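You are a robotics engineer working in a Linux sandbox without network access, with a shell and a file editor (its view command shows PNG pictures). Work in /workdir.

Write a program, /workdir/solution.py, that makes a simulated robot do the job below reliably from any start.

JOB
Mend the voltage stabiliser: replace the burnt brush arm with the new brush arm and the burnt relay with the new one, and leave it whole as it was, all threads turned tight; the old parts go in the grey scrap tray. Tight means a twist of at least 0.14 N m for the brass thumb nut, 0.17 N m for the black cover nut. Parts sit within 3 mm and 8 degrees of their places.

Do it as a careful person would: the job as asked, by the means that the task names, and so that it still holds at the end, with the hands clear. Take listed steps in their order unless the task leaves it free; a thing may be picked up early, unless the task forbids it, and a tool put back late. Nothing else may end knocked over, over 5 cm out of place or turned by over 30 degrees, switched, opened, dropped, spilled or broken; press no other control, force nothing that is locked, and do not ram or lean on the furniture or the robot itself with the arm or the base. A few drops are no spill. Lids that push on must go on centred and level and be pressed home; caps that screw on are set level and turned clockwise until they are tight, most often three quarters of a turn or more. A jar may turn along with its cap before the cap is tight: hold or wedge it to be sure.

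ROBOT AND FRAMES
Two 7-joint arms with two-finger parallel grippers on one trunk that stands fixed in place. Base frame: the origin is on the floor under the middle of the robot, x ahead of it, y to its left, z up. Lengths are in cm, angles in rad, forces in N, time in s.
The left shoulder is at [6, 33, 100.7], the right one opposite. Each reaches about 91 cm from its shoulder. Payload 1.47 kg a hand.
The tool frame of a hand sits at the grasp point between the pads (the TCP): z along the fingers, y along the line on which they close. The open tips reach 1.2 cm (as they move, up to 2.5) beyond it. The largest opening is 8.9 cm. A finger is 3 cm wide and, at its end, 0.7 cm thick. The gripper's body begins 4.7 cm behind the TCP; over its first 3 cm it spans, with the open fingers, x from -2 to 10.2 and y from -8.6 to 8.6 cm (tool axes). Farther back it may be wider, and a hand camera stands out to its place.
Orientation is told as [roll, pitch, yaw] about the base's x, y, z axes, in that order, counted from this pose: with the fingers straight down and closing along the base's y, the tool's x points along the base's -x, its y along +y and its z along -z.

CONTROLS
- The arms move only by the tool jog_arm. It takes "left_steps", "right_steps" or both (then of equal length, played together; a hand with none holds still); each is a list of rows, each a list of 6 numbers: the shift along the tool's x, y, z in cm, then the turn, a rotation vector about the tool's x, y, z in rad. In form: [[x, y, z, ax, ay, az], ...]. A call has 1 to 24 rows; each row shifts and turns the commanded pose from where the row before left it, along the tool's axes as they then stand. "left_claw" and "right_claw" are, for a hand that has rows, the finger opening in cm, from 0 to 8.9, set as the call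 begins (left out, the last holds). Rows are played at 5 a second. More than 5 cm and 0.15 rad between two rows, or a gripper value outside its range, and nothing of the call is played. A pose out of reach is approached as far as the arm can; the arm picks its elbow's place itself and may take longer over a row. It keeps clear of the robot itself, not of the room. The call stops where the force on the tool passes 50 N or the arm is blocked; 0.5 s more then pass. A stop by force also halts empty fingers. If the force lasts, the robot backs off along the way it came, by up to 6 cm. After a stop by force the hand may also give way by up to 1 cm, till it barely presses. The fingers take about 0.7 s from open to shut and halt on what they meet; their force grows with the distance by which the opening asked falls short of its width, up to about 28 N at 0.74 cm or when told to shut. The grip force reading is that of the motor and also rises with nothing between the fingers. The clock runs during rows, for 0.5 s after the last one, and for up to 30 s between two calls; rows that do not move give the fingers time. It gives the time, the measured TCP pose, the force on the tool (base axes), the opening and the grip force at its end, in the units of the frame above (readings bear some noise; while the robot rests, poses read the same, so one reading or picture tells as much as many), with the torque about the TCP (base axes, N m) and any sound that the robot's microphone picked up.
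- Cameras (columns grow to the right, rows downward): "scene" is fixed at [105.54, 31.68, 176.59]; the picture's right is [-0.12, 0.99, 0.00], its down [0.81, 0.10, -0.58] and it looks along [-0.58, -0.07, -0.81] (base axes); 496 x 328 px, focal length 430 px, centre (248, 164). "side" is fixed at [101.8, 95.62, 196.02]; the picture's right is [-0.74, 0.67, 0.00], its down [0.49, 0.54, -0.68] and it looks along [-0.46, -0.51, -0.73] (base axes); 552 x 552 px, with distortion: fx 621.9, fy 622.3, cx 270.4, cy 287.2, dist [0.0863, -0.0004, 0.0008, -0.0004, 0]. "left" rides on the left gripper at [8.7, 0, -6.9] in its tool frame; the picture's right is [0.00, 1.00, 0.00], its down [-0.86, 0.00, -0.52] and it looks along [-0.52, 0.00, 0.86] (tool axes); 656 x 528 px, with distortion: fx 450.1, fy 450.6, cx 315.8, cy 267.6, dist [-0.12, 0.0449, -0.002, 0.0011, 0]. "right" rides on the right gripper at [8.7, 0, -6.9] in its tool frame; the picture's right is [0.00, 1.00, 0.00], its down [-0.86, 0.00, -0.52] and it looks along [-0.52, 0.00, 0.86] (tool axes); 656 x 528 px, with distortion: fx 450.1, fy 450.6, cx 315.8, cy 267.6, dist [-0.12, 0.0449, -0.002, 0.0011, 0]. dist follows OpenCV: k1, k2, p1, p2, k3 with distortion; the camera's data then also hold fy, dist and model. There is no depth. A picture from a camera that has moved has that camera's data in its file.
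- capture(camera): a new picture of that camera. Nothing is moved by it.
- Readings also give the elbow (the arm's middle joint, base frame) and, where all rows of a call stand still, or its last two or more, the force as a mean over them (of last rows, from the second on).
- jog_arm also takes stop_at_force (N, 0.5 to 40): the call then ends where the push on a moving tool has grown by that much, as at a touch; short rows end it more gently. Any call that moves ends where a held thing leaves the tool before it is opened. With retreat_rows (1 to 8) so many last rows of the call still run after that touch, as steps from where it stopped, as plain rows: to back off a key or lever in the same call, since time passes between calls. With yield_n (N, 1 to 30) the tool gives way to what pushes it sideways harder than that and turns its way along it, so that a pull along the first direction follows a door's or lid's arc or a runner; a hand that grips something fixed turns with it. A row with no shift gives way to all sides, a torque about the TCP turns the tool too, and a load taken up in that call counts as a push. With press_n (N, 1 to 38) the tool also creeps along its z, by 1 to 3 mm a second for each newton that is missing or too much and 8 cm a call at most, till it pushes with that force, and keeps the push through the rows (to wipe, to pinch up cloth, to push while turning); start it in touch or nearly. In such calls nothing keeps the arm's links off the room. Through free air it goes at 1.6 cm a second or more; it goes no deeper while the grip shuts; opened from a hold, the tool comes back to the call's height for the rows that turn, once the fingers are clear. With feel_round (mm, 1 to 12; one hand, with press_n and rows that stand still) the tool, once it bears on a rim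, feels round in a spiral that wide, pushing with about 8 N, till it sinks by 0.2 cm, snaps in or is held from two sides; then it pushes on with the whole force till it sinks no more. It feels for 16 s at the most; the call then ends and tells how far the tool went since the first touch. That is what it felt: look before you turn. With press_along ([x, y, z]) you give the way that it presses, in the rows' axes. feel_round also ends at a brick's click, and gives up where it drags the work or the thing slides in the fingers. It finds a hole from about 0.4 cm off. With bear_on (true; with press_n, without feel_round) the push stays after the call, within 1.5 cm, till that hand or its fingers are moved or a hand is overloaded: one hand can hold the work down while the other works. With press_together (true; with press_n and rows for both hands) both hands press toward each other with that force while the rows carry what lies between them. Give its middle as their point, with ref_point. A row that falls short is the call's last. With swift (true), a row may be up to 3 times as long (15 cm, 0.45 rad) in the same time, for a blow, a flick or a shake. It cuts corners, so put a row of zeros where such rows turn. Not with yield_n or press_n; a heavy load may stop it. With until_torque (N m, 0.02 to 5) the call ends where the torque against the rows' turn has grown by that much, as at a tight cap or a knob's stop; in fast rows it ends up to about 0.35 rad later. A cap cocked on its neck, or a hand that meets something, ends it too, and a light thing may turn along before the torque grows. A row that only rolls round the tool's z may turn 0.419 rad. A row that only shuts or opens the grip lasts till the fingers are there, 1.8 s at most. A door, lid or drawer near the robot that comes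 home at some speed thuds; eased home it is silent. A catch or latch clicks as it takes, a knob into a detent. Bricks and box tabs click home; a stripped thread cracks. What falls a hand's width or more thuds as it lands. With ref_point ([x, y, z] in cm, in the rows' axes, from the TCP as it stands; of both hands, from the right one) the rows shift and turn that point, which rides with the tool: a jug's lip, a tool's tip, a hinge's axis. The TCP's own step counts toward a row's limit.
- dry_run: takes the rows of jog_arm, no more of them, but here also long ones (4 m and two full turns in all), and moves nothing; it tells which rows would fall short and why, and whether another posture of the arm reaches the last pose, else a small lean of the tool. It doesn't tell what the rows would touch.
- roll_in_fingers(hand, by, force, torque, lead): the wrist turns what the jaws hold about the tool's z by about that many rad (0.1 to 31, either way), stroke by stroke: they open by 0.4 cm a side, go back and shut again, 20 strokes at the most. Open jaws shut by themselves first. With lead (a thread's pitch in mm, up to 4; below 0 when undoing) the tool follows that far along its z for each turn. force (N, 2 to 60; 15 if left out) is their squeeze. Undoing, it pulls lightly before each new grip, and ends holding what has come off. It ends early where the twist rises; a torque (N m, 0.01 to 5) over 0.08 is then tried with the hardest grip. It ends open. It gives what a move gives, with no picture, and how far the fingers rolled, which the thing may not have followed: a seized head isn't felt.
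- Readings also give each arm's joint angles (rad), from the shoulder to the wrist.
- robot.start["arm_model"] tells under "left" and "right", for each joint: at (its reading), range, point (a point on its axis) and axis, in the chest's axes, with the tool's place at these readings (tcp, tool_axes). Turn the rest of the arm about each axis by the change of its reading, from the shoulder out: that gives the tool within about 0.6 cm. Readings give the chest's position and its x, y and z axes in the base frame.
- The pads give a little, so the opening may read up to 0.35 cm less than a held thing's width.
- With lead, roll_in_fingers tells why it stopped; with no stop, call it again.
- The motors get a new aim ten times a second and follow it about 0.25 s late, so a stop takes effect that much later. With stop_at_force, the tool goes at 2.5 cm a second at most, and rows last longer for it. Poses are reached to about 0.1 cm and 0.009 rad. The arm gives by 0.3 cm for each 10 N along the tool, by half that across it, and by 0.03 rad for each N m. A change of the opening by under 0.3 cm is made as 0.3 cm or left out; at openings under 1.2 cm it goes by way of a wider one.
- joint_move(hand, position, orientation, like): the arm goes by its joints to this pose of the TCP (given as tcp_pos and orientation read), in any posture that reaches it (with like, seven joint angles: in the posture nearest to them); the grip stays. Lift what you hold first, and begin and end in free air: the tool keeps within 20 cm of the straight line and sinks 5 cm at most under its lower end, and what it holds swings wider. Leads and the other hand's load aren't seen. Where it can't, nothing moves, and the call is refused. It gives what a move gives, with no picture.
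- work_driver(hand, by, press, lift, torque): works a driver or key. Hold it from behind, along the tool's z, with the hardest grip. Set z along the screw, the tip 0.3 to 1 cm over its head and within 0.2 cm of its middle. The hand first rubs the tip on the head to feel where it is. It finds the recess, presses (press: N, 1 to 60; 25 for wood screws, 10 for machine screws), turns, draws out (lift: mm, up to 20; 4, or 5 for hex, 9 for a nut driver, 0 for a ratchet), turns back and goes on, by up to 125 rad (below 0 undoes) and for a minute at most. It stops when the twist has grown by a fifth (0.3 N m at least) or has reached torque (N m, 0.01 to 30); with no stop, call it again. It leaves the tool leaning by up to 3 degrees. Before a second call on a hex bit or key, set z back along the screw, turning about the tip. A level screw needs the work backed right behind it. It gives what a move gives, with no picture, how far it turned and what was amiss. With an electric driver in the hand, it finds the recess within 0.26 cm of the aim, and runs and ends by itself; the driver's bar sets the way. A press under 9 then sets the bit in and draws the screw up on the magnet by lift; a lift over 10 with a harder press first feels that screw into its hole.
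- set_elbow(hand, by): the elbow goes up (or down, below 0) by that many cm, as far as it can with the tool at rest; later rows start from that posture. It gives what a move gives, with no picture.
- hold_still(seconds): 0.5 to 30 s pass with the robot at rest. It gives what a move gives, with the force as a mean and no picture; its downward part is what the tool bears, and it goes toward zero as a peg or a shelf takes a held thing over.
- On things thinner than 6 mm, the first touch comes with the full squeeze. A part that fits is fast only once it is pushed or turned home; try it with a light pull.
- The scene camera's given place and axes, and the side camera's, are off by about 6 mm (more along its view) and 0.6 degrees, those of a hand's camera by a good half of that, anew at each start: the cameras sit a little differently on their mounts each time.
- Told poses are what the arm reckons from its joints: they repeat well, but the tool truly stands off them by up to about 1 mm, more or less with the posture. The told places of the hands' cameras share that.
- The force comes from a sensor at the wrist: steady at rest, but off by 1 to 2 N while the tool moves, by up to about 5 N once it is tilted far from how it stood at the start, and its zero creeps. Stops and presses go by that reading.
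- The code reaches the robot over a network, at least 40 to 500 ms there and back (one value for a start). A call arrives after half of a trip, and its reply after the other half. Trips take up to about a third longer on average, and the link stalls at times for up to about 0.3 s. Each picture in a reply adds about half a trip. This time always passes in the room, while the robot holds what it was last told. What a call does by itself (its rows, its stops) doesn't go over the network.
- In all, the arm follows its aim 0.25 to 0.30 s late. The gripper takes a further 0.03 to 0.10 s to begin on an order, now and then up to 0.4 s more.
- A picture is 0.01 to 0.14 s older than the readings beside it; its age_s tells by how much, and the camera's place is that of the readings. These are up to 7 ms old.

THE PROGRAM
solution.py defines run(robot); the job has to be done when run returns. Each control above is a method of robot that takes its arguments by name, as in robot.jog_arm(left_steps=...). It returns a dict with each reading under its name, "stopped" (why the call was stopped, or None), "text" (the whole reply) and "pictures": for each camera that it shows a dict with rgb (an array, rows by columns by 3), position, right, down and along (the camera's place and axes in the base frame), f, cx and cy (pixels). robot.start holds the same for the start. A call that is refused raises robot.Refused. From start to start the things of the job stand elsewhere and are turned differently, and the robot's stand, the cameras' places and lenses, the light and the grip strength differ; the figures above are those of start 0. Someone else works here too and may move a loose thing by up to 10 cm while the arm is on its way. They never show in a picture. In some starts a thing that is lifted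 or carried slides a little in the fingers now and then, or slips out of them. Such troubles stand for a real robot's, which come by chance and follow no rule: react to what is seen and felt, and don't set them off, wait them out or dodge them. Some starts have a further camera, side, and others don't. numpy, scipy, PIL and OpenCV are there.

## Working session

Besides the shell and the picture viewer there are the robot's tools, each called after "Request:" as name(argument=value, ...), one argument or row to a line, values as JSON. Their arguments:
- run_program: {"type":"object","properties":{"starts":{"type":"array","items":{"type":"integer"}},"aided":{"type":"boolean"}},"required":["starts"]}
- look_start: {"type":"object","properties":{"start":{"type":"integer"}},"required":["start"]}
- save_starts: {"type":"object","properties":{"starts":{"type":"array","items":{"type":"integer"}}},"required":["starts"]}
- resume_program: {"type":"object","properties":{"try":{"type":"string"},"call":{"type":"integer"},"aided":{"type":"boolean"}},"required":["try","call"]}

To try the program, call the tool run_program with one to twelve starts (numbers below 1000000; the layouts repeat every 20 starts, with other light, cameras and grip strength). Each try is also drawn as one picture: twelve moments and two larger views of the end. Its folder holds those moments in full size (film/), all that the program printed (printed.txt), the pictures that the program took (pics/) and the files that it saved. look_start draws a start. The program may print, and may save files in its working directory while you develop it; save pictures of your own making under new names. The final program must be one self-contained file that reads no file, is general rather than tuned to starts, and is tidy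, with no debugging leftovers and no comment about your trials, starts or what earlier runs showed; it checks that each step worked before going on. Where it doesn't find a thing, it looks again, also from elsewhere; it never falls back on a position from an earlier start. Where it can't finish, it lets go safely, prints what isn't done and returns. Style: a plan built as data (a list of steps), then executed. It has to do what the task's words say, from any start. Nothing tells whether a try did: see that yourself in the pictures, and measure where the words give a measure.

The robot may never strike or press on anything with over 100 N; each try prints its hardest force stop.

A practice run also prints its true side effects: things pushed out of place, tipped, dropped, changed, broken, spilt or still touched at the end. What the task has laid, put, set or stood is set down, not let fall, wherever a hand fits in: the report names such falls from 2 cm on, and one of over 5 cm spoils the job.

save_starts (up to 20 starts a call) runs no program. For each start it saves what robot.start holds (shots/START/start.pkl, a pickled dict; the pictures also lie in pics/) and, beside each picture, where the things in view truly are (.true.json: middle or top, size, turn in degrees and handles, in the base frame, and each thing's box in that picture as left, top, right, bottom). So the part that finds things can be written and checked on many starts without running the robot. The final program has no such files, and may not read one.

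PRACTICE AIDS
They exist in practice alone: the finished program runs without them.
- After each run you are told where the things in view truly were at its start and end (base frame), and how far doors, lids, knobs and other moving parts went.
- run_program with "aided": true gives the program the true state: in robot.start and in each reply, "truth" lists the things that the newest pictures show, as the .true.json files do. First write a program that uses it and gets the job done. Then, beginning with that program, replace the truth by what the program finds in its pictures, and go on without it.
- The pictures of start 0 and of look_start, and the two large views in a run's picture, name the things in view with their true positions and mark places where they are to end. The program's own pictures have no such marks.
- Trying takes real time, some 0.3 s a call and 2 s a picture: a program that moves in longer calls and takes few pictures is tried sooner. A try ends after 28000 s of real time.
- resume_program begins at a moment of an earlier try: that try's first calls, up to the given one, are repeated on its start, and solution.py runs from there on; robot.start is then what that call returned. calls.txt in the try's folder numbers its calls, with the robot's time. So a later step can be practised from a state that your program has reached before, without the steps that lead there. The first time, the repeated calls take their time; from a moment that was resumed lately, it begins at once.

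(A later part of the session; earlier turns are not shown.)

```bash
cd /workdir && wc -l src/*.py && cat src/f_job.py
```

```text
   176 src/a_head.py
   507 src/b_vision.py
   128 src/c_things.py
   197 src/d_hand.py
   122 src/d_room.py
   400 src/e_bench.py
   719 src/f_job.py
  2249 total


# ---------------------------------------------------------------- handling the parts

TWISTS = {"brass nut": 0.24, "first cover nut": 0.27, "second cover nut": 0.27}  # N m, well over tight
HANDLES = [grip_from_above(SHAPES["cover"], 10.15, yaw)._replace(opening=3.4) for yaw in (0, np.pi)]
HANDLES += [grip._replace(pose=grip.pose @ Pose(2.2 * UP, rot([0, lean, 0])) @ Pose(-2.5 * UP), cost=3)
            for grip in HANDLES for lean in (0.45, -0.45)]

# A way to lay a part down: the quarter turns then left to upright, and the hand's lean with its camera up.
Turning = namedtuple("Turning", "left cost grip grasp lean")


class Job(Bench):
    """The steps of the job. Each can be run again after a trouble, from whatever state that has left."""

    def __init__(self, robot):
        super().__init__(robot)
        self.home = None  # where the stabiliser stood, while it is drawn nearer
        self.holding_down = False
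        self.failed_holds = 0
        self.outline = None  # where the camera saw the part in the hand, in the tool's frame
        self.doubts = 0  # how many troubles there were with the present grasp
        self.bumps = []  # the tool's poses that the fingers could not get to, since the last grasp

    def fits(self, tool, grip, relief, care=1.0):
        """Whether the hand can be at a pose, and come to it from above."""
        hand = self.hand
        return (hand.overreach(tool.raised(4)) <= 0.9 - 0.3 * care and abs(hand.twist_at(tool)) < 3 - 0.2 * care
                and relief.room(tool, grip, care) > 0.27 * care - 0.1
                and hand.linkage.ease(tool, care > 0.5) > 0.04 + 0.06 * care)

    def strain(self, tool):
        """A cost for how far the wrist is rolled at a pose."""
        return 0.1 * self.hand.twist_at(tool) ** 2

    def shyness(self, part, grip):
        """A cost for how like a grip is to those on the way to which the fingers met something."""
        near = (bump for bump in self.bumps if bump.away(part) < 5)
        return sum(4 * max(np.trace(bump.R.T @ part.R @ grip.pose.R) - 2.5, 0) for bump in near)

    def choices(self, name, part, *places, care=1.0, worst=np.inf):
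        """The grips that fit a part at a pose, best first; the wrist's roll at further places counts too."""
        relief = self.relief(without=name)
        options = HANDLES if name == "cover" else grips(SHAPES[name], part)
        options = [grip._replace(cost=grip.cost + self.shyness(part, grip)) for grip in options if grip.cost < worst]
        options.sort(key=lambda grip: grip.cost + sum(self.strain(p @ grip.pose) for p in (part, *places)))
        return (grip for grip in options if self.fits(part @ grip.pose, grip, relief, care))

    def any_grips(self, name, count):
        """The best grips on a loose part, with as much room around the hand as its place allows.

        The right hand takes over if the part lies too far off for the left one.
        """
        above = pointing_down(*self.middle(name)).raised(7)
        for care in (1.0, 1.0, 0.6, 0.3, 0.0):
            options = list(islice(self.choices(name, self.at[name], care=care), count))
            if options:
                return options
            if self.left.overreach(above) > 0 > self.right.overreach(above):
                self.work_with(self.right)
        raise NoGrip(name)

    def reach(self, name, grip):
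        """Brings the open fingers down around a part, after a last look."""
        hand, shape = self.hand, SHAPES[name]
        seen = self.casing() if name in self.fitted else name
        last = self.at[name]
        across = (last @ grip.pose).R[:, 1]
        away = unit(UP - across * across[2])
        above = (last @ grip.pose).shifted(away * (2.8 if name == "cover" else shape.size + 0.8))
        self.descend(above, grip.opening)
        view = self.look()
        if not self.sight(seen, view) and seen == name and likeness(view, shape.marks, last)[0] < 0.2:
            self.find(name)
            if length(self.middle(name) - last @ shape.middle) > 0.6:
                raise Trouble(f"the {name} is no longer where it was")
            self.at[name] = last
            self.descend(above, grip.opening)
        goal = self.at[name] @ grip.pose
        hand.move(goal.shifted(away * (away @ (hand.pose.p - goal.p))))
        if not hand.feel(goal, 6, 0.4):
            hand.settle(goal)
        elif hand.pose.p[2] > goal.p[2] + 0.3:
            self.bumps.append(goal)
            raise Trouble(f"the fingers met something on their way to the {name}")

    def shut_on(self, name, grip):
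        hand = self.hand
        hand.claw(0)
        if abs(hand.opening - grip.width + 0.03) > 0.3:
            hand.claw(grip.opening)
            raise Trouble(f"the fingers did not close on the {name}")

    def keep(self, name, grip):
        """Notes that a part is in the hand: squared and centred by the fingers."""
        planned, shape = grip.pose.inverse(), SHAPES[name]
        miss = self.hand.pose.inverse() @ self.middle(name) - planned @ shape.middle
        self.held, self.grip, self.grasp = name, grip, planned.shifted(np.clip(miss, -0.3, 0.3) * [1, 0, 1])
        self.hand.load, self.doubts, self.bumps = grip.width, 0, []
        self.outline = self.held_outline(self.hand.view(), self.grasp)

    def take(self, name, grip):
        """Picks a part up."""
        self.reach(name, grip)
        self.shut_on(name, grip)
        self.keep(name, grip)
        self.lift_out(name)

    def lift_out(self, name):
        """Draws the part in the hand straight up, until it is free of its seat."""
        hand, fitted = self.hand, name in self.fitted
        self.fitted.discard(name)
        caught = hand.feel(hand.pose.raised(SEATS[name].entry + 0.4 if fitted else 1.2), 12 if fitted else 9, 0.4)
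        if name == "cover" and not caught:
            sunk = -self.relief().gap(hand.pose @ self.grasp @ SHAPES[name].points, 1.0)
            caught = hand.feel(hand.within_reach(hand.pose.raised(max(sunk + 0.8, 0.5))), 12, 0.5)
        if caught:
            if name != "cover":
                self.let_go()
                self.astray.add(name)
            raise Trouble(f"the {name} is caught")

    def held_outline(self, view, near):
        """Where a view shows the part in the hand, in the tool's frame; None if it is not clearly seen."""
        shifts = [0, 0, 0], [0, 0, 0.4], [0.3, 0, 0.2], [-0.3, 0, 0.2]
        pose, grade = match([view], SHAPES[self.held], [view.tool @ near.shifted(by) for by in shifts],
                            (0, 2, 4), 0.25, 0.2, view.tool.R)
        return view.tool.inverse() @ pose if grade >= GOOD else None

    def check_grasp(self, view):
        """Corrects how the part sits in the fingers, if it has slid since they closed on it.

        It is likeliest to slide downwards, and the camera is least sure of a shift along its line of sight.
        """
        before, now = self.outline, self.outline and self.held_outline(view, self.outline)
        if now:
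            middle = SHAPES[self.held].middle
            ray, down = unit(before @ middle - LENS.p), view.tool.R[2] * [1, 0, 1]
            likely = 0.25 * np.outer(down, down) + 0.02 * np.diag([1, 0, 1])
            doubt = 0.25 * np.outer(ray, ray) + 0.003 * np.eye(3)
            slide = likely @ np.linalg.solve(likely + doubt, now @ middle - before @ middle)
            if length(slide) > 0.2:
                self.grasp, self.outline = self.grasp.shifted(slide), before.shifted(slide)

    def let_go(self):
        hand, name = self.hand, self.held
        hand.ease_off()
        self.at[name] = hand.pose @ self.grasp
        hand.load, self.held = 0.0, None
        hand.claw(self.grip.opening)

    def landing(self, name, grip, grasp, axes, place, relief):
        """The tool's pose with a part's middle over a place and lowered to rest, and the gap then left under it."""
        shape = SHAPES[name]
        tool = Pose(place - axes @ (grasp @ shape.middle), axes)
        under_part, under_hand = relief.gap(tool @ grasp @ shape.points, 0.8), relief.room(tool, grip) - 0.2
        return tool.raised(-min(under_part, under_hand)), max(under_part - under_hand, 0.0)

    def set_down(self, goal):
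        """Lowers the part in the hand until it rests, near a pose of the tool, and lets it go."""
        hand = self.hand
        self.descend(goal.raised(2.2))
        hand.tare()
        if not hand.feel(goal.raised(0.5), 4, 0.3) and not hand.feel(goal.raised(-3)):
            raise Trouble(f"the {self.held} found nothing to rest on")
        self.let_go()

    # ---- parking parts, and standing them up

    def turnings(self, name, options):
        """The ways to lay a part on the bench by leaning the hand, the most upright and the easiest first."""
        shape, flat, ways = SHAPES[name], Relief(self.level, []), []
        for grip, grasp in options:
            up = grasp.R[:, 2]
            first = up if abs(up[1]) < 0.5 else grasp.R[:, np.abs(grasp.R[1]).argmin()]
            for quarters in range(4):
                top = rot([0, quarters * np.pi / 2, 0]) @ first
                tilt, left = np.arctan2(top[0], -top[2]), round(1 - top @ up)
                spare = np.clip(leeway(shape, top @ grasp.R, np.cross([0, 1, 0], top) @ grasp.R) - 0.35, 0, 0.4)
                for short in {0.0, spare}:
                    lean = tilt - np.clip(tilt, -short, short)
                    if -0.75 < lean < 1.15:
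                        drop = self.landing(name, grip, grasp, DOWN @ rot([0, lean, 0]), self.seat(name).p, flat)[1]
                        if drop < 0.02 + 2 * spare:
                            ways.append(Turning(left, grip.cost + abs(lean) + 2 * (drop + short), grip, grasp, lean))
        return sorted(ways, key=lambda way: way[:2])

    def placings(self, name, way, places):
        """The tool's poses that lay a part down in a given way on one of some places."""
        hand, relief, flat = self.hand, self.relief(without=name), Relief(self.level, [])
        for place in places:
            for twist in (0, 0.8, -0.8, 1.6, -1.6, 2.4, -2.4)[:max(7 - 2 * self.doubts, 3)]:
                axes = hand.down_at(place.p, twist).R @ rot([0, way.lean, 0])
                tool, _ = self.landing(name, way.grip, way.grasp, axes, place.p, flat)
                if hand.overreach(tool) > -34 and self.fits(tool, way.grip, relief, 0.6 if self.held else 1.0):
                    yield tool

    def leads_on(self, name, part, left):
        """Whether a part at a pose can next be seated or, with some quarter turns left, be turned further."""
        if not left:
            return self.seat_grip(name, part, 2.6) is not None
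        ways = self.turnings(name, [(grip, grip.pose.inverse()) for grip in self.choices(name, part)])
        return bool(ways) and ways[0].left < left

    def parking(self, name, options):
        """A grip out of some, and the tool's pose that then lays a part on the bench as upright as it can be.

        It looks for a pose from which the next grip gets further: to a more upright pose, or to the seat.
        """
        shape, places = SHAPES[name], self.free_places(name, np.zeros((1, 3)))[::15]
        ways = self.turnings(name, options)
        for way in ways[:6] + ways[6::10]:
            last = way.left == 0 and (shape.period == 0 or name.startswith("burnt"))
            tools = list(islice(self.placings(name, way, places), 1 if last else 75))
            for tool in () if last else tools[::5]:
                lying = at_rest(shape, tool @ way.grasp, 0.7)
                lying = lying.raised(self.level - (lying @ shape.points)[:, 2].min())
                if self.leads_on(name, lying, way.left):
                    return way.grip, tool
            if tools:
                return way.grip, tools[0]
        raise Trouble(f"there is no way to set the {name} down")

    def park(self):
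        """Sets the part in the hand down on a free place of the bench."""
        name = self.held
        if name == "cover":
            goal = self.reserved["cover"].raised(-0.8) @ self.grasp.inverse()
        else:
            _, goal = self.parking(name, [(self.grip, self.grasp)])
        self.set_down(goal)
        pose = self.at[name]
        if name == "cover" or (SHAPES[name].period == 0 and abs(pose.R[2, 2]) > 0.99):
            pose = at_rest(SHAPES[name], pose)
            self.at[name] = pose.raised(self.level - (pose @ SHAPES[name].points)[:, 2].min())
        else:
            self.astray.add(name)
        self.work_with(self.left)

    def stand_up(self, name):
        """Moves a loose part to the open bench, turning it towards upright."""
        options = [(grip, grip.pose.inverse()) for grip in self.any_grips(name, None)]
        self.take(name, options[0][0] if name == "cover" else self.parking(name, options)[0])
        self.park()

    def clear_round(self, name):
        """Moves away the loose thing that looms highest over a part, if one is near enough to hem it in."""
        def looming(other):
            points = self.at[other] @ SHAPES[other].points - self.middle(name)
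            return (points[:, 2] - np.hypot(*points.T[:2])).max()

        loose = [other for other in SEATS if other in self.at.keys() - {name, *self.fitted, *self.astray}]
        other = max((other for other in loose if not self.in_scrap_tray(other)), key=looming, default=None)
        if other and looming(other) > -SHAPES[name].size - 1:
            if other == "cover":
                self.choose_cover_place()
            self.find(other)
            self.stand_up(other)

    # ---- taking parts out

    def nut_grip(self, name, twist):
        grip, seat = grip_from_above(SHAPES[name], 0.28), self.seat(name)
        self.at[name] = seat
        return grip._replace(pose=seat.inverse() @ self.hand.down_at(seat @ grip.pose.p, twist))

    def wind_back(self, name, grip, twist, height):
        """Rolls the open fingers back for a new stroke, and keeps them centred on a nut."""
        hand = self.hand
        hand.roll(twist - hand.twist, then=[STILL])
        centred = Pose(self.seat(name) @ grip.pose.p, rot_z(hand.pose.yaw + np.pi) @ DOWN).raised(height)
        if length(centred.p - hand.pose.p) > 0.12:
            hand.move(centred)

    def unscrew(self, name):
        """Turns a nut off its stud, and keeps hold of it."""
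        hand, grip = self.hand, self.nut_grip(name, STROKE)
        self.reach(name, grip)
        for stroke in range(14):
            height = min(0.08 * stroke, 0.45)
            if stroke:
                self.wind_back(name, grip, STROKE, height)
            hand.tare()
            self.shut_on(name, grip)
            hand.roll(-STROKE - hand.twist, PITCH, then=[hand.rise(0.2), STILL, STILL, STILL])
            if hand.push[2] > -1.8:
< truncated lines 297-380 >
...ted and name in TWISTS:
            return self.unscrew(name)
        if name in self.fitted and SEATS[name] is RELAY_SEAT:
            return self.unplug(name)
        self.take(name, self.any_grips(name, 1)[0])

    def take_off(self, name):
        """Takes a part off the stabiliser and sets it on the bench."""
        self.fetch(name)
        self.park()

    def scrap_pose(self):
        """The tool's pose that lays the part in the hand on a free part of the scrap tray's floor."""
        hand, relief, tray, shape = self.hand, self.relief(), self.at["scrap tray"], SHAPES[self.held]
        bearing, found = hand.linkage.bearing(tray.p), []
        for tilt in np.radians([0, 12, 24, 36, 46, 55, 63]):
            for twist in (0, np.pi / 2, -np.pi / 2):
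                axes = leaning(bearing, tilt, np.pi + twist)
                for shift in lattice(3, 1.0):
                    tool, _ = self.landing(self.held, self.grip, self.grasp, axes, tray @ shift, relief)
                    part = tray.inverse() @ tool @ self.grasp @ shape.points
                    spare = (SHAPES["scrap tray"].high - np.abs(part))[:, :2].min()
                    if spare > 1.2 and part[:, 2].min() < 2.1 and hand.overreach(tool.raised(5)) <= 0.6:
                        crowding = max(3 - length(shift), 0) * 0.15 + max(2.2 - spare, 0)
                        found.append((tilt + 0.2 * abs(twist) + part[:, 2].min() + crowding, tool))
        for _, tool in sorted(found, key=lambda f: f[0]):
            if hand.linkage.ease(tool) > 0.1:
                return tool
        raise Trouble("there is no way into the scrap tray")

    def in_scrap_tray(self, name):
        return (np.abs(self.at["scrap tray"].inverse() @ self.middle(name)) < [6, 5, 3.5]).all()

    def check_scrapped(self, name):
        """Looks whether a part that has been let go lies in the scrap tray."""
        shape, floor = SHAPES[name], self.at["scrap tray"] @ lattice(5, 0.4, (1.0, 1.4, 2.4))
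        views = [self.screened(name, self.look_at(self.middle(name), 14))]
        pose, grade = hunt(views, shape, blobs(views, shape, floor, 4))
        if grade >= GOOD:
            self.at[name] = pose
        if grade < GOOD or not self.in_scrap_tray(name):
            self.locate(name)
        if not self.in_scrap_tray(name):
            raise Trouble(f"the {name} has not stayed in the scrap tray")

    def scrap(self, name):
        """Lays a burnt part in the scrap tray, unless it has come to lie where no hand fits in there."""
        try:
            self.fetch(name)
        except NoGrip:
            if not self.in_scrap_tray(name):
                raise
            return self.work_with(self.left)
        self.check_grasp(self.hand.view())
        self.find("scrap tray", 0.0)
        self.descend(self.scrap_pose().raised(4))
        last = self.at["scrap tray"]
        if not self.sight("scrap tray", self.look(), 13) or self.at["scrap tray"].away(last) > 0.6:
            self.find("scrap tray", 0.0)
        self.set_down(self.scrap_pose())
        self.check_scrapped(name)
        self.work_with(self.left)

    # ---- putting parts in

    def seating(self, name, grip, grasp, relief, care):
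        """The tool's pose that has a part on its seat, if there is room for the hand."""
        turns = np.arange(0, 2 * np.pi, np.pi / 6) if SHAPES[name].period == 0 else [0.0]
        tools = sorted((self.seat(name).turned(turn) @ grasp.inverse() for turn in turns), key=self.strain)
        return next((tool for tool in tools if self.fits(tool, grip, relief, care)), None)

    def seat_grip(self, name, part, worst):
        """The best grip with which an upright part can be taken from a pose and seated, if there is one."""
        relief, seats = self.relief(without=name), [self.seat(name)] * bool(SHAPES[name].period)
        options = self.choices(name, part, *seats, worst=worst) if part.tilt < 0.3 or name == "cover" else ()
        return next((grip for grip in options if self.seating(name, grip, grip.pose.inverse(), relief, 1.0)), None)

    def fetch_for_seat(self, name):
        """Gets a part into the hand in a grip with which it can be seated, and gives the tool's pose for that."""
        for _ in range(8):
            if self.held != name:
                self.find(name)
            if self.held == name or name in self.fitted:
                self.fetch(name)
                relief = self.relief()
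                planned = self.seating(name, self.grip, self.grasp, relief, 0.7)
                planned = planned or self.seating(name, self.grip, self.grasp, relief, 0.0)
                if planned:
                    return planned
                self.park()
                continue
            grip = self.seat_grip(name, self.at[name], 4.4)
            if grip:
                self.take(name, grip)
            else:
                self.stand_up(name)
        raise Trouble(f"the {name} cannot be held the right way")

    def present(self, name):
        """Brings a part to just above its seat. Gives the tool's pose with the part seated."""
        hand, entry = self.hand, 8.8 if name == "cover" else SEATS[name].entry
        if not self.held and "cover" not in self.astray and self.at["cover"].away(self.at["chassis"]) > 15:
            self.find("chassis")
        elif not self.held and name != "cover":
            self.find("cover")
        planned = self.fetch_for_seat(name)
        seated = self.seat(name).inverse() @ planned @ self.grasp
        self.travel(planned.raised(entry + 1.4))
        if name != "cover" and not self.sight(self.casing(), self.look(), 13):
            self.find("chassis")
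        self.descend((self.seat(name) @ seated @ self.grasp.inverse()).raised(entry + 1.4))
        view = hand.view()
        self.check_grasp(view)
        if name != "cover":
            self.sight(self.casing(), view.hide(view.tool @ self.grasp @ SHAPES[name].points))
        goal = self.seat(name) @ seated @ self.grasp.inverse()
        hand.move(goal.raised(entry + 0.5), pace=0.5)
        hand.settle(goal.raised(entry + 0.5))
        hand.tare()
        return goal

    def thread_on(self, goal, depth):
        """Lowers a part over its studs, feeling round where it catches. Tells whether it got to within a depth."""
        hand = self.hand
        for _ in range(3):
            hand.feel(hand.pose.at_height(goal.p[2] - 0.4), 3.5, 0.12 if hand.pose.p[2] < goal.p[2] + 3 else 0.25)
            for options in ({}, {"feel_round": 4}):
                caught = hand.pose.p[2]
                if caught - goal.p[2] < depth:
                    return hand.pose.away(goal) < 0.6
                hand.press(7, 0.4 if options else 1, **options)
                if hand.pose.p[2] < caught - 0.3:
                    break
            else:
                return False
            hand.ease_off()
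        return hand.pose.p[2] - goal.p[2] < depth and hand.pose.away(goal) < 0.6

    def leave_fitted(self, name):
        self.let_go()
        self.fitted.add(name)
        self.at[name] = self.seat(name)

    def proud(self, name):
        """How much higher a fitted part stands than it does when home, as the finger tips feel it."""
        top = self.seat(name) @ (SHAPES[name].high * UP)
        return self.touch(top, self.seat(name).yaw) - top[2]

    def put_on(self, name):
        """Puts the cover over its studs, or the brush arm over its stud and pin."""
        hand = self.hand
        goal = self.present(name)
        if not self.thread_on(goal, 0.35 if name == "cover" else 1.2):
            raise Trouble(f"the {name} does not go over its stud")
        hub = hand.pose @ self.grasp
        for turn in (0.07, -0.07, 0.14, -0.14, None):
            if hand.pose.p[2] - goal.p[2] < 0.35:
                return self.leave_fitted(name)
            if turn is None:
                raise Trouble(f"the {name} does not go over its pin")
            hand.move((hub.turned(turn) @ self.grasp.inverse()).raised(0.3))
            hand.feel(hand.pose.at_height(goal.p[2] - 0.4), 4)

    def screw_on(self, name):
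        """Puts a nut on its stud and turns it tight."""
        hand = self.hand
        if name in self.fitted:
            self.locate(name)
        if name not in self.fitted:
            goal = self.present(name)
            if not self.thread_on(goal, SEATS[name].entry - 0.3):
                raise Trouble(f"the {name} does not go over its stud")
            self.leave_fitted(name)
            hand.move(hand.pose.raised(2.5))
        grip = self.nut_grip(name, -STROKE)
        self.reach(name, grip._replace(pose=grip.pose.raised(0.4)))
        for stroke in range(10):
            if stroke:
                self.wind_back(name, grip, -STROKE, max(0.45 - 0.08 * stroke, 0.05))
            self.shut_on(name, grip)
            hand.jog([hand.rise(-0.1)] * (stroke == 0))
            risen = hand.roll(STROKE - hand.twist, PITCH, until_torque=0.12)
            hand.claw(grip.opening)
            if risen and stroke > 2:
                break
        self.wind_back(name, grip, 0.0, 0.05)
        for _ in range(3):
            reply = self.robot.roll_in_fingers(hand="left", by=12, force=28, torque=TWISTS[name], lead=10 * PITCH)
            if "torque asked" in (hand.read(reply) or ""):
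                break
            self.wind_back(name, grip, 0.0, 0.05)
        else:
            self.take_off(name)
            self.astray.add(name)
            raise Trouble(f"the {name} does not get tight")
        if self.proud(name) > 0.25:
            self.fetch(name)
            raise Trouble(f"the {name} is tight before it is down")

    def plug_in(self, name):
        """Puts a relay's blades into the socket and presses it home."""
        hand = self.hand
        if name in self.fitted and not self.held:
            self.find(name)
        else:
            goal = self.present(name)
            hand.feel(goal, 3, 0.1)
            for reach in (2, 4, 4):
                if hand.pose.p[2] - goal.p[2] > 0.6:
                    hand.press(8, 0.4, feel_round=reach)
                    hand.ease_off()
            if hand.pose.p[2] - goal.p[2] > 0.68:
                raise Trouble(f"the {name} does not find its slots")
            hand.bear(36, goal.p[2] - 0.2)
            hand.relax()
            self.leave_fitted(name)
        if self.proud(name) > 0.15:
            hand.tare()
            hand.bear(40)
            hand.relax()
            if self.proud(name) > 0.22:
                self.fetch(name)
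                raise Trouble(f"the {name} is not home")

    # ---- the stabiliser as a whole

    def slide(self, goal):
        """Draws the closed stabiliser over the bench by its handle."""
        hand, grip = self.hand, next(self.choices("cover", self.at["cover"], worst=1), HANDLES[0])
        self.reach("cover", grip)
        self.shut_on("cover", grip)
        start = hand.pose
        hand.jog([hand.rise(0.3), STILL])
        hand.feel(start.shifted((goal.p - self.at["cover"].p) * [1, 1, 0]).raised(0.3), 32, 0.3)
        hand.jog([hand.rise(-0.3), STILL])
        hand.claw(grip.opening)
        self.update("cover", self.at["cover"].shifted((hand.pose.p - start.p) * [1, 1, 0]))
        self.find("cover")
        if self.at["cover"].away(goal) > 1:
            raise Trouble("the stabiliser did not slide to its place")

    def make_room(self):
        """Draws the stabiliser within reach if it is not, and chooses a place for its cover."""
        hand = self.hand
        self.find("cover")
        cover = self.at["cover"]
        tools = [pointing_down(*(cover @ p)) for p in ([7, 4, 16], [-7, -4, 16], [0, 0, 24])]
        shift = max((hand.within_reach(tool).p - tool.p for tool in tools), key=length)
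        if shift.any():
            self.home = self.home or cover
            self.slide(cover.shifted(shift + 0.7 * unit(shift)))
        self.choose_cover_place()

    def choose_cover_place(self):
        places = self.free_places("cover", block((-8.6, 8.6), (-6.1, 6.1), (0,), 2))
        if not places:
            raise Trouble("there is no free place for the cover")
        self.reserved["cover"] = places[0]

    def put_back(self):
        if self.home:
            self.find("cover")
            self.slide(self.home)

    def recover(self, needed=None):
        """Frees both hands after a trouble, but for a part that is still needed, and notes one that has slipped."""
        hand, name = self.hand, self.held
        width, hand.load = hand.load, 0.0
        hand.relax()
        hand.jog([STILL] * 3)
        if name and (hand.opening < 0.4 or name in self.fitted):
            self.held = None
            if name not in self.fitted:
                self.at[name] = hand.pose @ self.grasp
                self.astray.add(name)
            hand.claw(self.grip.opening)
        elif name:
            hand.load = hand.opening
            self.grip = self.grip._replace(width=width)
        hand.feel(hand.within_reach(hand.pose.raised(3)), 15, 0.5)
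        if self.holding_down:
            self.stand_by(hand.pose)
            self.release_chassis()
        if hand.swivel > 0.9:
            self.straighten()
        self.doubts += 1
        if self.held and (name != needed or self.doubts > 1 or hand is self.right):
            self.park()
            self.astray.add(name)
        self.work_with(self.left)

    def withdraw(self):
        """Takes the empty hand away from the bench."""
        if self.held:
            self.park()
        self.travel(self.rest(self.hand), 8.9)


PLAN = [
    ("survey",),
    ("calibrate",),
    ("find_spares",),
    ("make_room",),
    ("take_off", "first cover nut"),
    ("take_off", "second cover nut"),
    ("take_off", "cover"),
    ("inspect",),
    ("take_off", "brass nut"),
    ("scrap", "burnt arm"),
    ("put_on", "new arm"),
    ("screw_on", "brass nut"),
    ("scrap", "burnt relay"),
    ("plug_in", "new relay"),
    ("put_on", "cover"),
    ("screw_on", "first cover nut"),
    ("screw_on", "second cover nut"),
    ("put_back",),
    ("withdraw",),
]
TRIES = 6


def attempt(job, step, *names):
    """Runs a step until it works. Gives None, or the last trouble."""
    trouble = None
    for _ in range(TRIES):
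        try:
            if trouble:
                print(f"Trying again, because {trouble}.")
                job.recover(*names)
            if isinstance(trouble, NoGrip):
                job.clear_round(trouble.part)
            getattr(job, step)(*names)
            return None
        except Exception as caught:
            trouble = caught
    return trouble


def run(robot):
    job = Job(robot)
    for index, step in enumerate(PLAN):
        trouble = attempt(job, *step)
        if trouble:
            print(f"Stopped: {trouble}. Not done:", "; ".join(" ".join(s).replace("_", " ") for s in PLAN[index:]))
            attempt(job, "recover")
            attempt(job, "withdraw")
            return
    print("The stabiliser is mended and closed.")
```

```bash
cd /workdir && sed -n 295,382p src/f_job.py; cat src/d_hand.py
```

```text
            hand.jog([hand.rise(-0.2)])
            hand.claw(grip.opening)
        raise Trouble(f"the {name} does not come off")

    def hold_pose(self):
        """The side of a wall beside the relay, and the right hand's pose with its finger tips on that wall."""
        hand, chassis, found = self.right, self.at["chassis"], []
        for side, along in ((-1, 6.9), (1, 4.8)):
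            for bearing, worth in ((50, 1.0), (130, 1.0), (35, 0.5), (22, 0.3)):
                for tilt in np.radians([60, 68, 52]):
                    roll = -side * np.pi / 2 * (1 if bearing < 90 else -1)
                    R = leaning(chassis.yaw + side * np.radians(bearing) + np.pi, tilt, roll)
                    lowest = min((R @ [0, y, tip_reach(0)] for y in (-0.6, 0.6)), key=lambda p: p[2])
                    pose = Pose(chassis @ [along, side * 5.85, WALL_TOP] - lowest, R)
                    ease = min(hand.linkage.ease(pose), hand.linkage.ease(pose.raised(9)), 0.6)
                    found.append((worth * ease * (1 if side < 0 else 0.25), side, pose))
        found = sorted((f for f in found if f[0] > 0), key=lambda f: -f[0])
        if not found:
            raise Trouble("the right hand cannot reach the chassis")
        return found[2 * (self.failed_holds // 2) % len(found)][1:]

    def stand_by(self, pose):
        """Takes the left hand aside from a pose, to leave room for the right one."""
        self.travel(pose.shifted([0, 14, 0]).at_height(self.level + 20))

    def hold_down(self, pose):
        hand = self.right
        self.holding_down = True
        hand.claw(0)
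        hand.swing(pose.raised(9))
        hand.move(pose.raised(1.5), pace=2.0)
        hand.settle(pose.raised(1.5))
        hand.tare()
        if not hand.feel(pose.raised(-0.8), 4) or abs(hand.pose.p[2] - pose.p[2]) > 0.6:
            raise Trouble("the right hand missed the chassis")
        hand.bear(30)

    def release_chassis(self):
        hand = self.right
        if self.holding_down:
            hand.relax()
            hand.move(hand.pose.raised(10), pace=1.5)
            hand.swing(self.rest(hand))
            self.holding_down = False

    def unplug(self, name):
        """Pulls a relay out of its socket while the right hand holds the chassis down."""
        hand = self.hand
        side, pose = self.hold_pose()
        grip = grip_from_above(SHAPES[name], 1.0, side * np.pi / 2)._replace(width=2.8, opening=3.8)
        self.at[name] = self.seat(name)
        self.stand_by(self.at[name] @ grip.pose)
        self.failed_holds += 1
        self.hold_down(pose)
        self.travel((self.at[name] @ grip.pose).raised(12), grip.opening)
        self.reach(name, grip)
        hand.tare()
        start = hand.pose.p[2]
        self.shut_on(name, grip)
        self.keep(name, grip)
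        for _ in range(12):
            hand.jog([hand.rise(0.15)] * 2 + [STILL] * 3)
            if hand.pose.p[2] > start + 1.1 and hand.push[2] > -3:
                self.fitted.discard(name)
                hand.move(hand.pose.raised(8), pace=2.0)
                self.stand_by(hand.pose)
                return self.release_chassis()
            if hand.push[2] < -41:
                break
        raise Trouble(f"the {name} does not come out")

    def fetch(self, name):
        """Gets a part into the hand, off its seat or from wherever it lies."""
        if self.held == name:
            return
        self.find(name, STROKE - 0.6 if name in TWISTS and name in self.fitted else None)
        if name in self.fitted and name in TWISTS:
            return self.unscrew(name)
        if name in self.fitted and SEATS[name] is RELAY_SEAT:
            return self.unplug(name)
        self.take(name, self.any_grips(name, 1)[0])

    def take_off(self, name):
        """Takes a part off the stabiliser and sets it on the bench."""
        self.fetch(name)
        self.park()

    def scrap_pose(self):


# ---------------------------------------------------------------- a hand

STILL = [0.0] * 6
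ARM_SPAN = 71.0  # from the shoulder to the wrist, with the elbow still bent
STROKE = 2.6  # how far the wrist rolls to either side
GIVE = np.array([0.025, 0.025, 0.04])  # how far the arm gives for each newton
LENS = Pose([8.7, 0, -6.9], rot([0, -0.5433, 0]) @ rot_z(np.pi / 2))  # a hand's camera in the tool's frame


class Hand:
    """One arm with its gripper and its camera."""

    def __init__(self, robot, side):
        self.robot, self.side = robot, side
        self.linkage = Linkage(robot.start["arm_model"][side], np.array(robot.start["chest position"]))
        self.mount = np.zeros(6)
        self.offset = np.zeros(3)  # from the tool's reading to where the camera's place puts the tool
        self.load = 0.0  # the width of what it holds
        self.aim = None  # the commanded pose, while it bears on something
        self.rest = np.zeros(3)  # what the force reads in free air
        self.read(robot.start)
        self.gain = finger_gain(View(robot.start["pictures"][side]).hide_fingers(self.pose, self.opening))

    def read(self, reply):
        """Takes in a reply, and tells why its call was stopped, if it was."""
        own = {key[len(self.side) + 1:]: value for key, value in reply.items() if key.startswith(self.side + "_")}
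        axes = Rotation.from_euler("xyz", own["orientation"]).as_matrix() @ DOWN
        self.pose = Pose(own["tcp_pos"] + self.offset, axes)
        self.force = np.array(own.get("mean force", own["contact_force"]))
        self.opening = own["width"]
        self.joints = np.array(own["joint angles"])
        self.twist = self.linkage.sign * self.joints[6]
        self.swivel = max(abs(self.joints[2]), abs(self.joints[4]) - 1)  # how far it is out of its usual posture
        stopped = reply.get("stopped")
        if self.load and (self.opening < self.load - 0.5 or "left the tool" in (stopped or "")):
            raise Trouble("the part slipped from the fingers")
        return stopped

    def view(self):
        """A new picture, with the hand's own fingers left out."""
        view = View(self.robot.capture(camera=self.side)["pictures"][self.side], self.mount, self.gain)
        tool = view.told @ LENS.inverse()
        self.offset = self.offset + tool.p - self.pose.p
        self.pose = tool
        return view.hide_fingers(tool, self.opening)

    def overreach(self, pose):
        """By how much a pose lies beyond the arm's comfortable reach."""
        return length(pose @ [0, 0, -WRIST] - self.linkage.shoulder) - ARM_SPAN

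    def within_reach(self, pose):
        """The pose, drawn towards the shoulder as far as it has to be."""
        inward = -0.25 * rot_z(self.linkage.bearing(pose.p))[:, 0]
        for _ in range(200):
            if self.overreach(pose) > 0:
                pose = pose.shifted(inward)
        return pose

    def twist_at(self, pose):
        """How far the wrist is rolled, clockwise, at a pose whose fingers point about down."""
        return wrap(self.linkage.bearing(pose.p) - np.arctan2(-pose.R[0, 1], pose.R[1, 1]) + np.pi)

    def down_at(self, p, twist=0.0):
        """The pose with the fingers straight down and the wrist rolled by `twist`."""
        return pointing_down(*p, self.linkage.bearing(p) + np.pi - twist)

    def over(self, p, distance, twist=0.0):
        """The pose that points at a place from a distance, leaning outwards as far as it must to reach."""
        for tilt in np.radians(np.arange(0, 61, 5)):
            R = leaning(self.linkage.bearing(p), tilt, np.pi + twist)
            pose = Pose(p - distance * R[:, 2], R)
            if self.overreach(pose) <= 0:
                break
        return self.within_reach(pose)

    def jog(self, rows, claw=None, **options):
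        """Plays rows, and tells why they were stopped, if they were."""
        if claw is not None:
            options[self.side + "_claw"] = float(claw)
        rows = np.asarray(rows, float).tolist()
        for first in range(0, len(rows), 24):
            reply = self.robot.jog_arm(**{self.side + "_steps": rows[first:first + 24]}, **options)
            stopped = self.read(reply)
            if stopped or "out of reach" in reply["text"]:
                return stopped
        return None

    def way_to(self, goal, pace):
        """Poses along a straight line, with the wrist rolling the way for which it has room."""
        start = self.pose
        change = start.R.T @ goal.R
        roll = np.arctan2(change[1, 0] - change[0, 1], change[0, 0] + change[1, 1])
        if length(rotvec(change)) > 0.5:
            joints = self.linkage.solve(goal)
            twist = self.twist_at(goal) if joints is None else self.linkage.sign * joints[6]
            spin = twist - self.twist - wrap(self.linkage.bearing(goal.p) - self.linkage.bearing(start.p))
            roll = spin + wrap(roll - spin)
        swing = rotvec(change @ rot_z(-roll))
        count = int(max(length(goal.p - start.p) / pace, np.hypot(roll, length(swing)) / 0.14)) + 1
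        return [Pose(start.p + s * (goal.p - start.p), start.R @ rot(s * swing) @ rot_z(s * roll))
                for s in np.linspace(0, 1, count + 1)]

    def follow(self, way, claw=None, **options):
        steps = [a.inverse() @ b for a, b in zip(way, way[1:])]
        return self.jog([np.r_[step.p, rotvec(step.R)] for step in steps] + [STILL] * (not options), claw, **options)

    def arrive(self, way, claw=None):
        """Follows a way through free air, and makes up for a small miss of its end."""
        stopped = self.follow(way, claw)
        if not stopped and 0.4 < length(way[-1].p - self.pose.p) < 3:
            stopped = self.follow(self.way_to(way[-1], 1.0))
        if stopped or length(way[-1].p - self.pose.p) > 1.5 or length(rotvec(way[-1].R.T @ self.pose.R)) > 0.3:
            raise Trouble(f"the {self.side} hand did not get through")

    def move(self, goal, claw=None, pace=3.0):
        self.arrive(self.way_to(goal, pace), claw)

    def swing(self, goal, like=None):
        """Goes to a pose by the joints, ending in a posture like a given one, or else with the elbow up."""
        joints = self.linkage.solve(goal) if like is None else like
        if joints is None:
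            raise Trouble(f"the {self.side} hand cannot reach its place")
        orientation = Rotation.from_matrix(goal.R @ DOWN).as_euler("xyz")
        if self.read(self.robot.joint_move(hand=self.side, position=(goal.p - self.offset).tolist(),
                                           orientation=orientation.tolist(), like=joints.tolist())):
            raise Trouble(f"the {self.side} hand did not get through")

    def feel(self, goal, force=3.0, pace=0.12):
        """Goes straight towards a pose until it meets something, and tells whether it did."""
        return self.follow(self.way_to(goal, pace), stop_at_force=force) is not None

    def settle(self, goal):
        """Works off what is left of the way to a pose."""
        for gain in (1.0, 0.7, 0.6):
            step = self.pose.inverse() @ goal
            turn = rotvec(step.R)
            if length(step.p) > 0.07 or length(turn) > 0.007:
                self.jog([gain * np.r_[step.p, turn]])

    def claw(self, opening):
        self.jog([STILL], opening)

    def rise(self, by):
        """A row that goes straight up."""
        return np.r_[by * self.pose.R[2], 0, 0, 0]

    def roll(self, angle, lead=0.0, then=(), **options):
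        """Rolls clockwise about the fingers' axis, advancing by `lead` for each turn."""
        count = int(abs(angle) / 0.415) + 1
        row = [0, 0, lead * angle / count / (2 * np.pi), 0, 0, angle / count]
        return self.jog([row] * count + list(then), **options)

    def press(self, force, seconds=1.0, **options):
        """Pushes straight down with a force."""
        self.jog([STILL] * int(5 * seconds), press_n=force, press_along=(-self.pose.R[2]).tolist(), **options)

    def bear(self, force, floor=-np.inf):
        """Pushes down from a touch, step by step up to a force or down to a height, and keeps pushing.

        The arm gives sideways under a load, so each step also steers against drift and sideways force.
        """
        self.aim = start = self.pose
        for _ in range(30):
            if self.push[2] > force or self.pose.p[2] < floor:
                break
            drift = self.pose.inverse() @ start.at_height(self.pose.p[2])
            row = 0.7 * np.r_[drift.p, rotvec(drift.R)]
            row[:3] += (GIVE * self.push * [1, 1, 0] - 0.2 * UP) @ self.pose.R
            self.aim = self.aim.nudged(row)
            if self.jog([row, STILL, STILL, STILL]):
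                self.aim = None
                break

    def relax(self):
        """Takes back the push of `bear`."""
        aim, self.aim = self.aim, None
        if aim:
            self.follow([aim, self.pose])

    def tare(self):
        """Notes what the force reads at rest and in free air."""
        self.jog([STILL] * 3)
        self.rest = self.force

    @property
    def push(self):
        """The force with which something pushes on the tool."""
        return self.force - self.rest

    def ease_off(self):
        """Gives way until the tool bears hardly more than it did in free air."""
        for _ in range(3):
            excess = np.r_[self.push[:2], max(self.push[2] - 1, 0)]
            if length(excess / [2.5, 2.5, 1]) > 1:
                self.jog([np.r_[GIVE * excess @ self.pose.R, 0, 0, 0], STILL, STILL, STILL])
```

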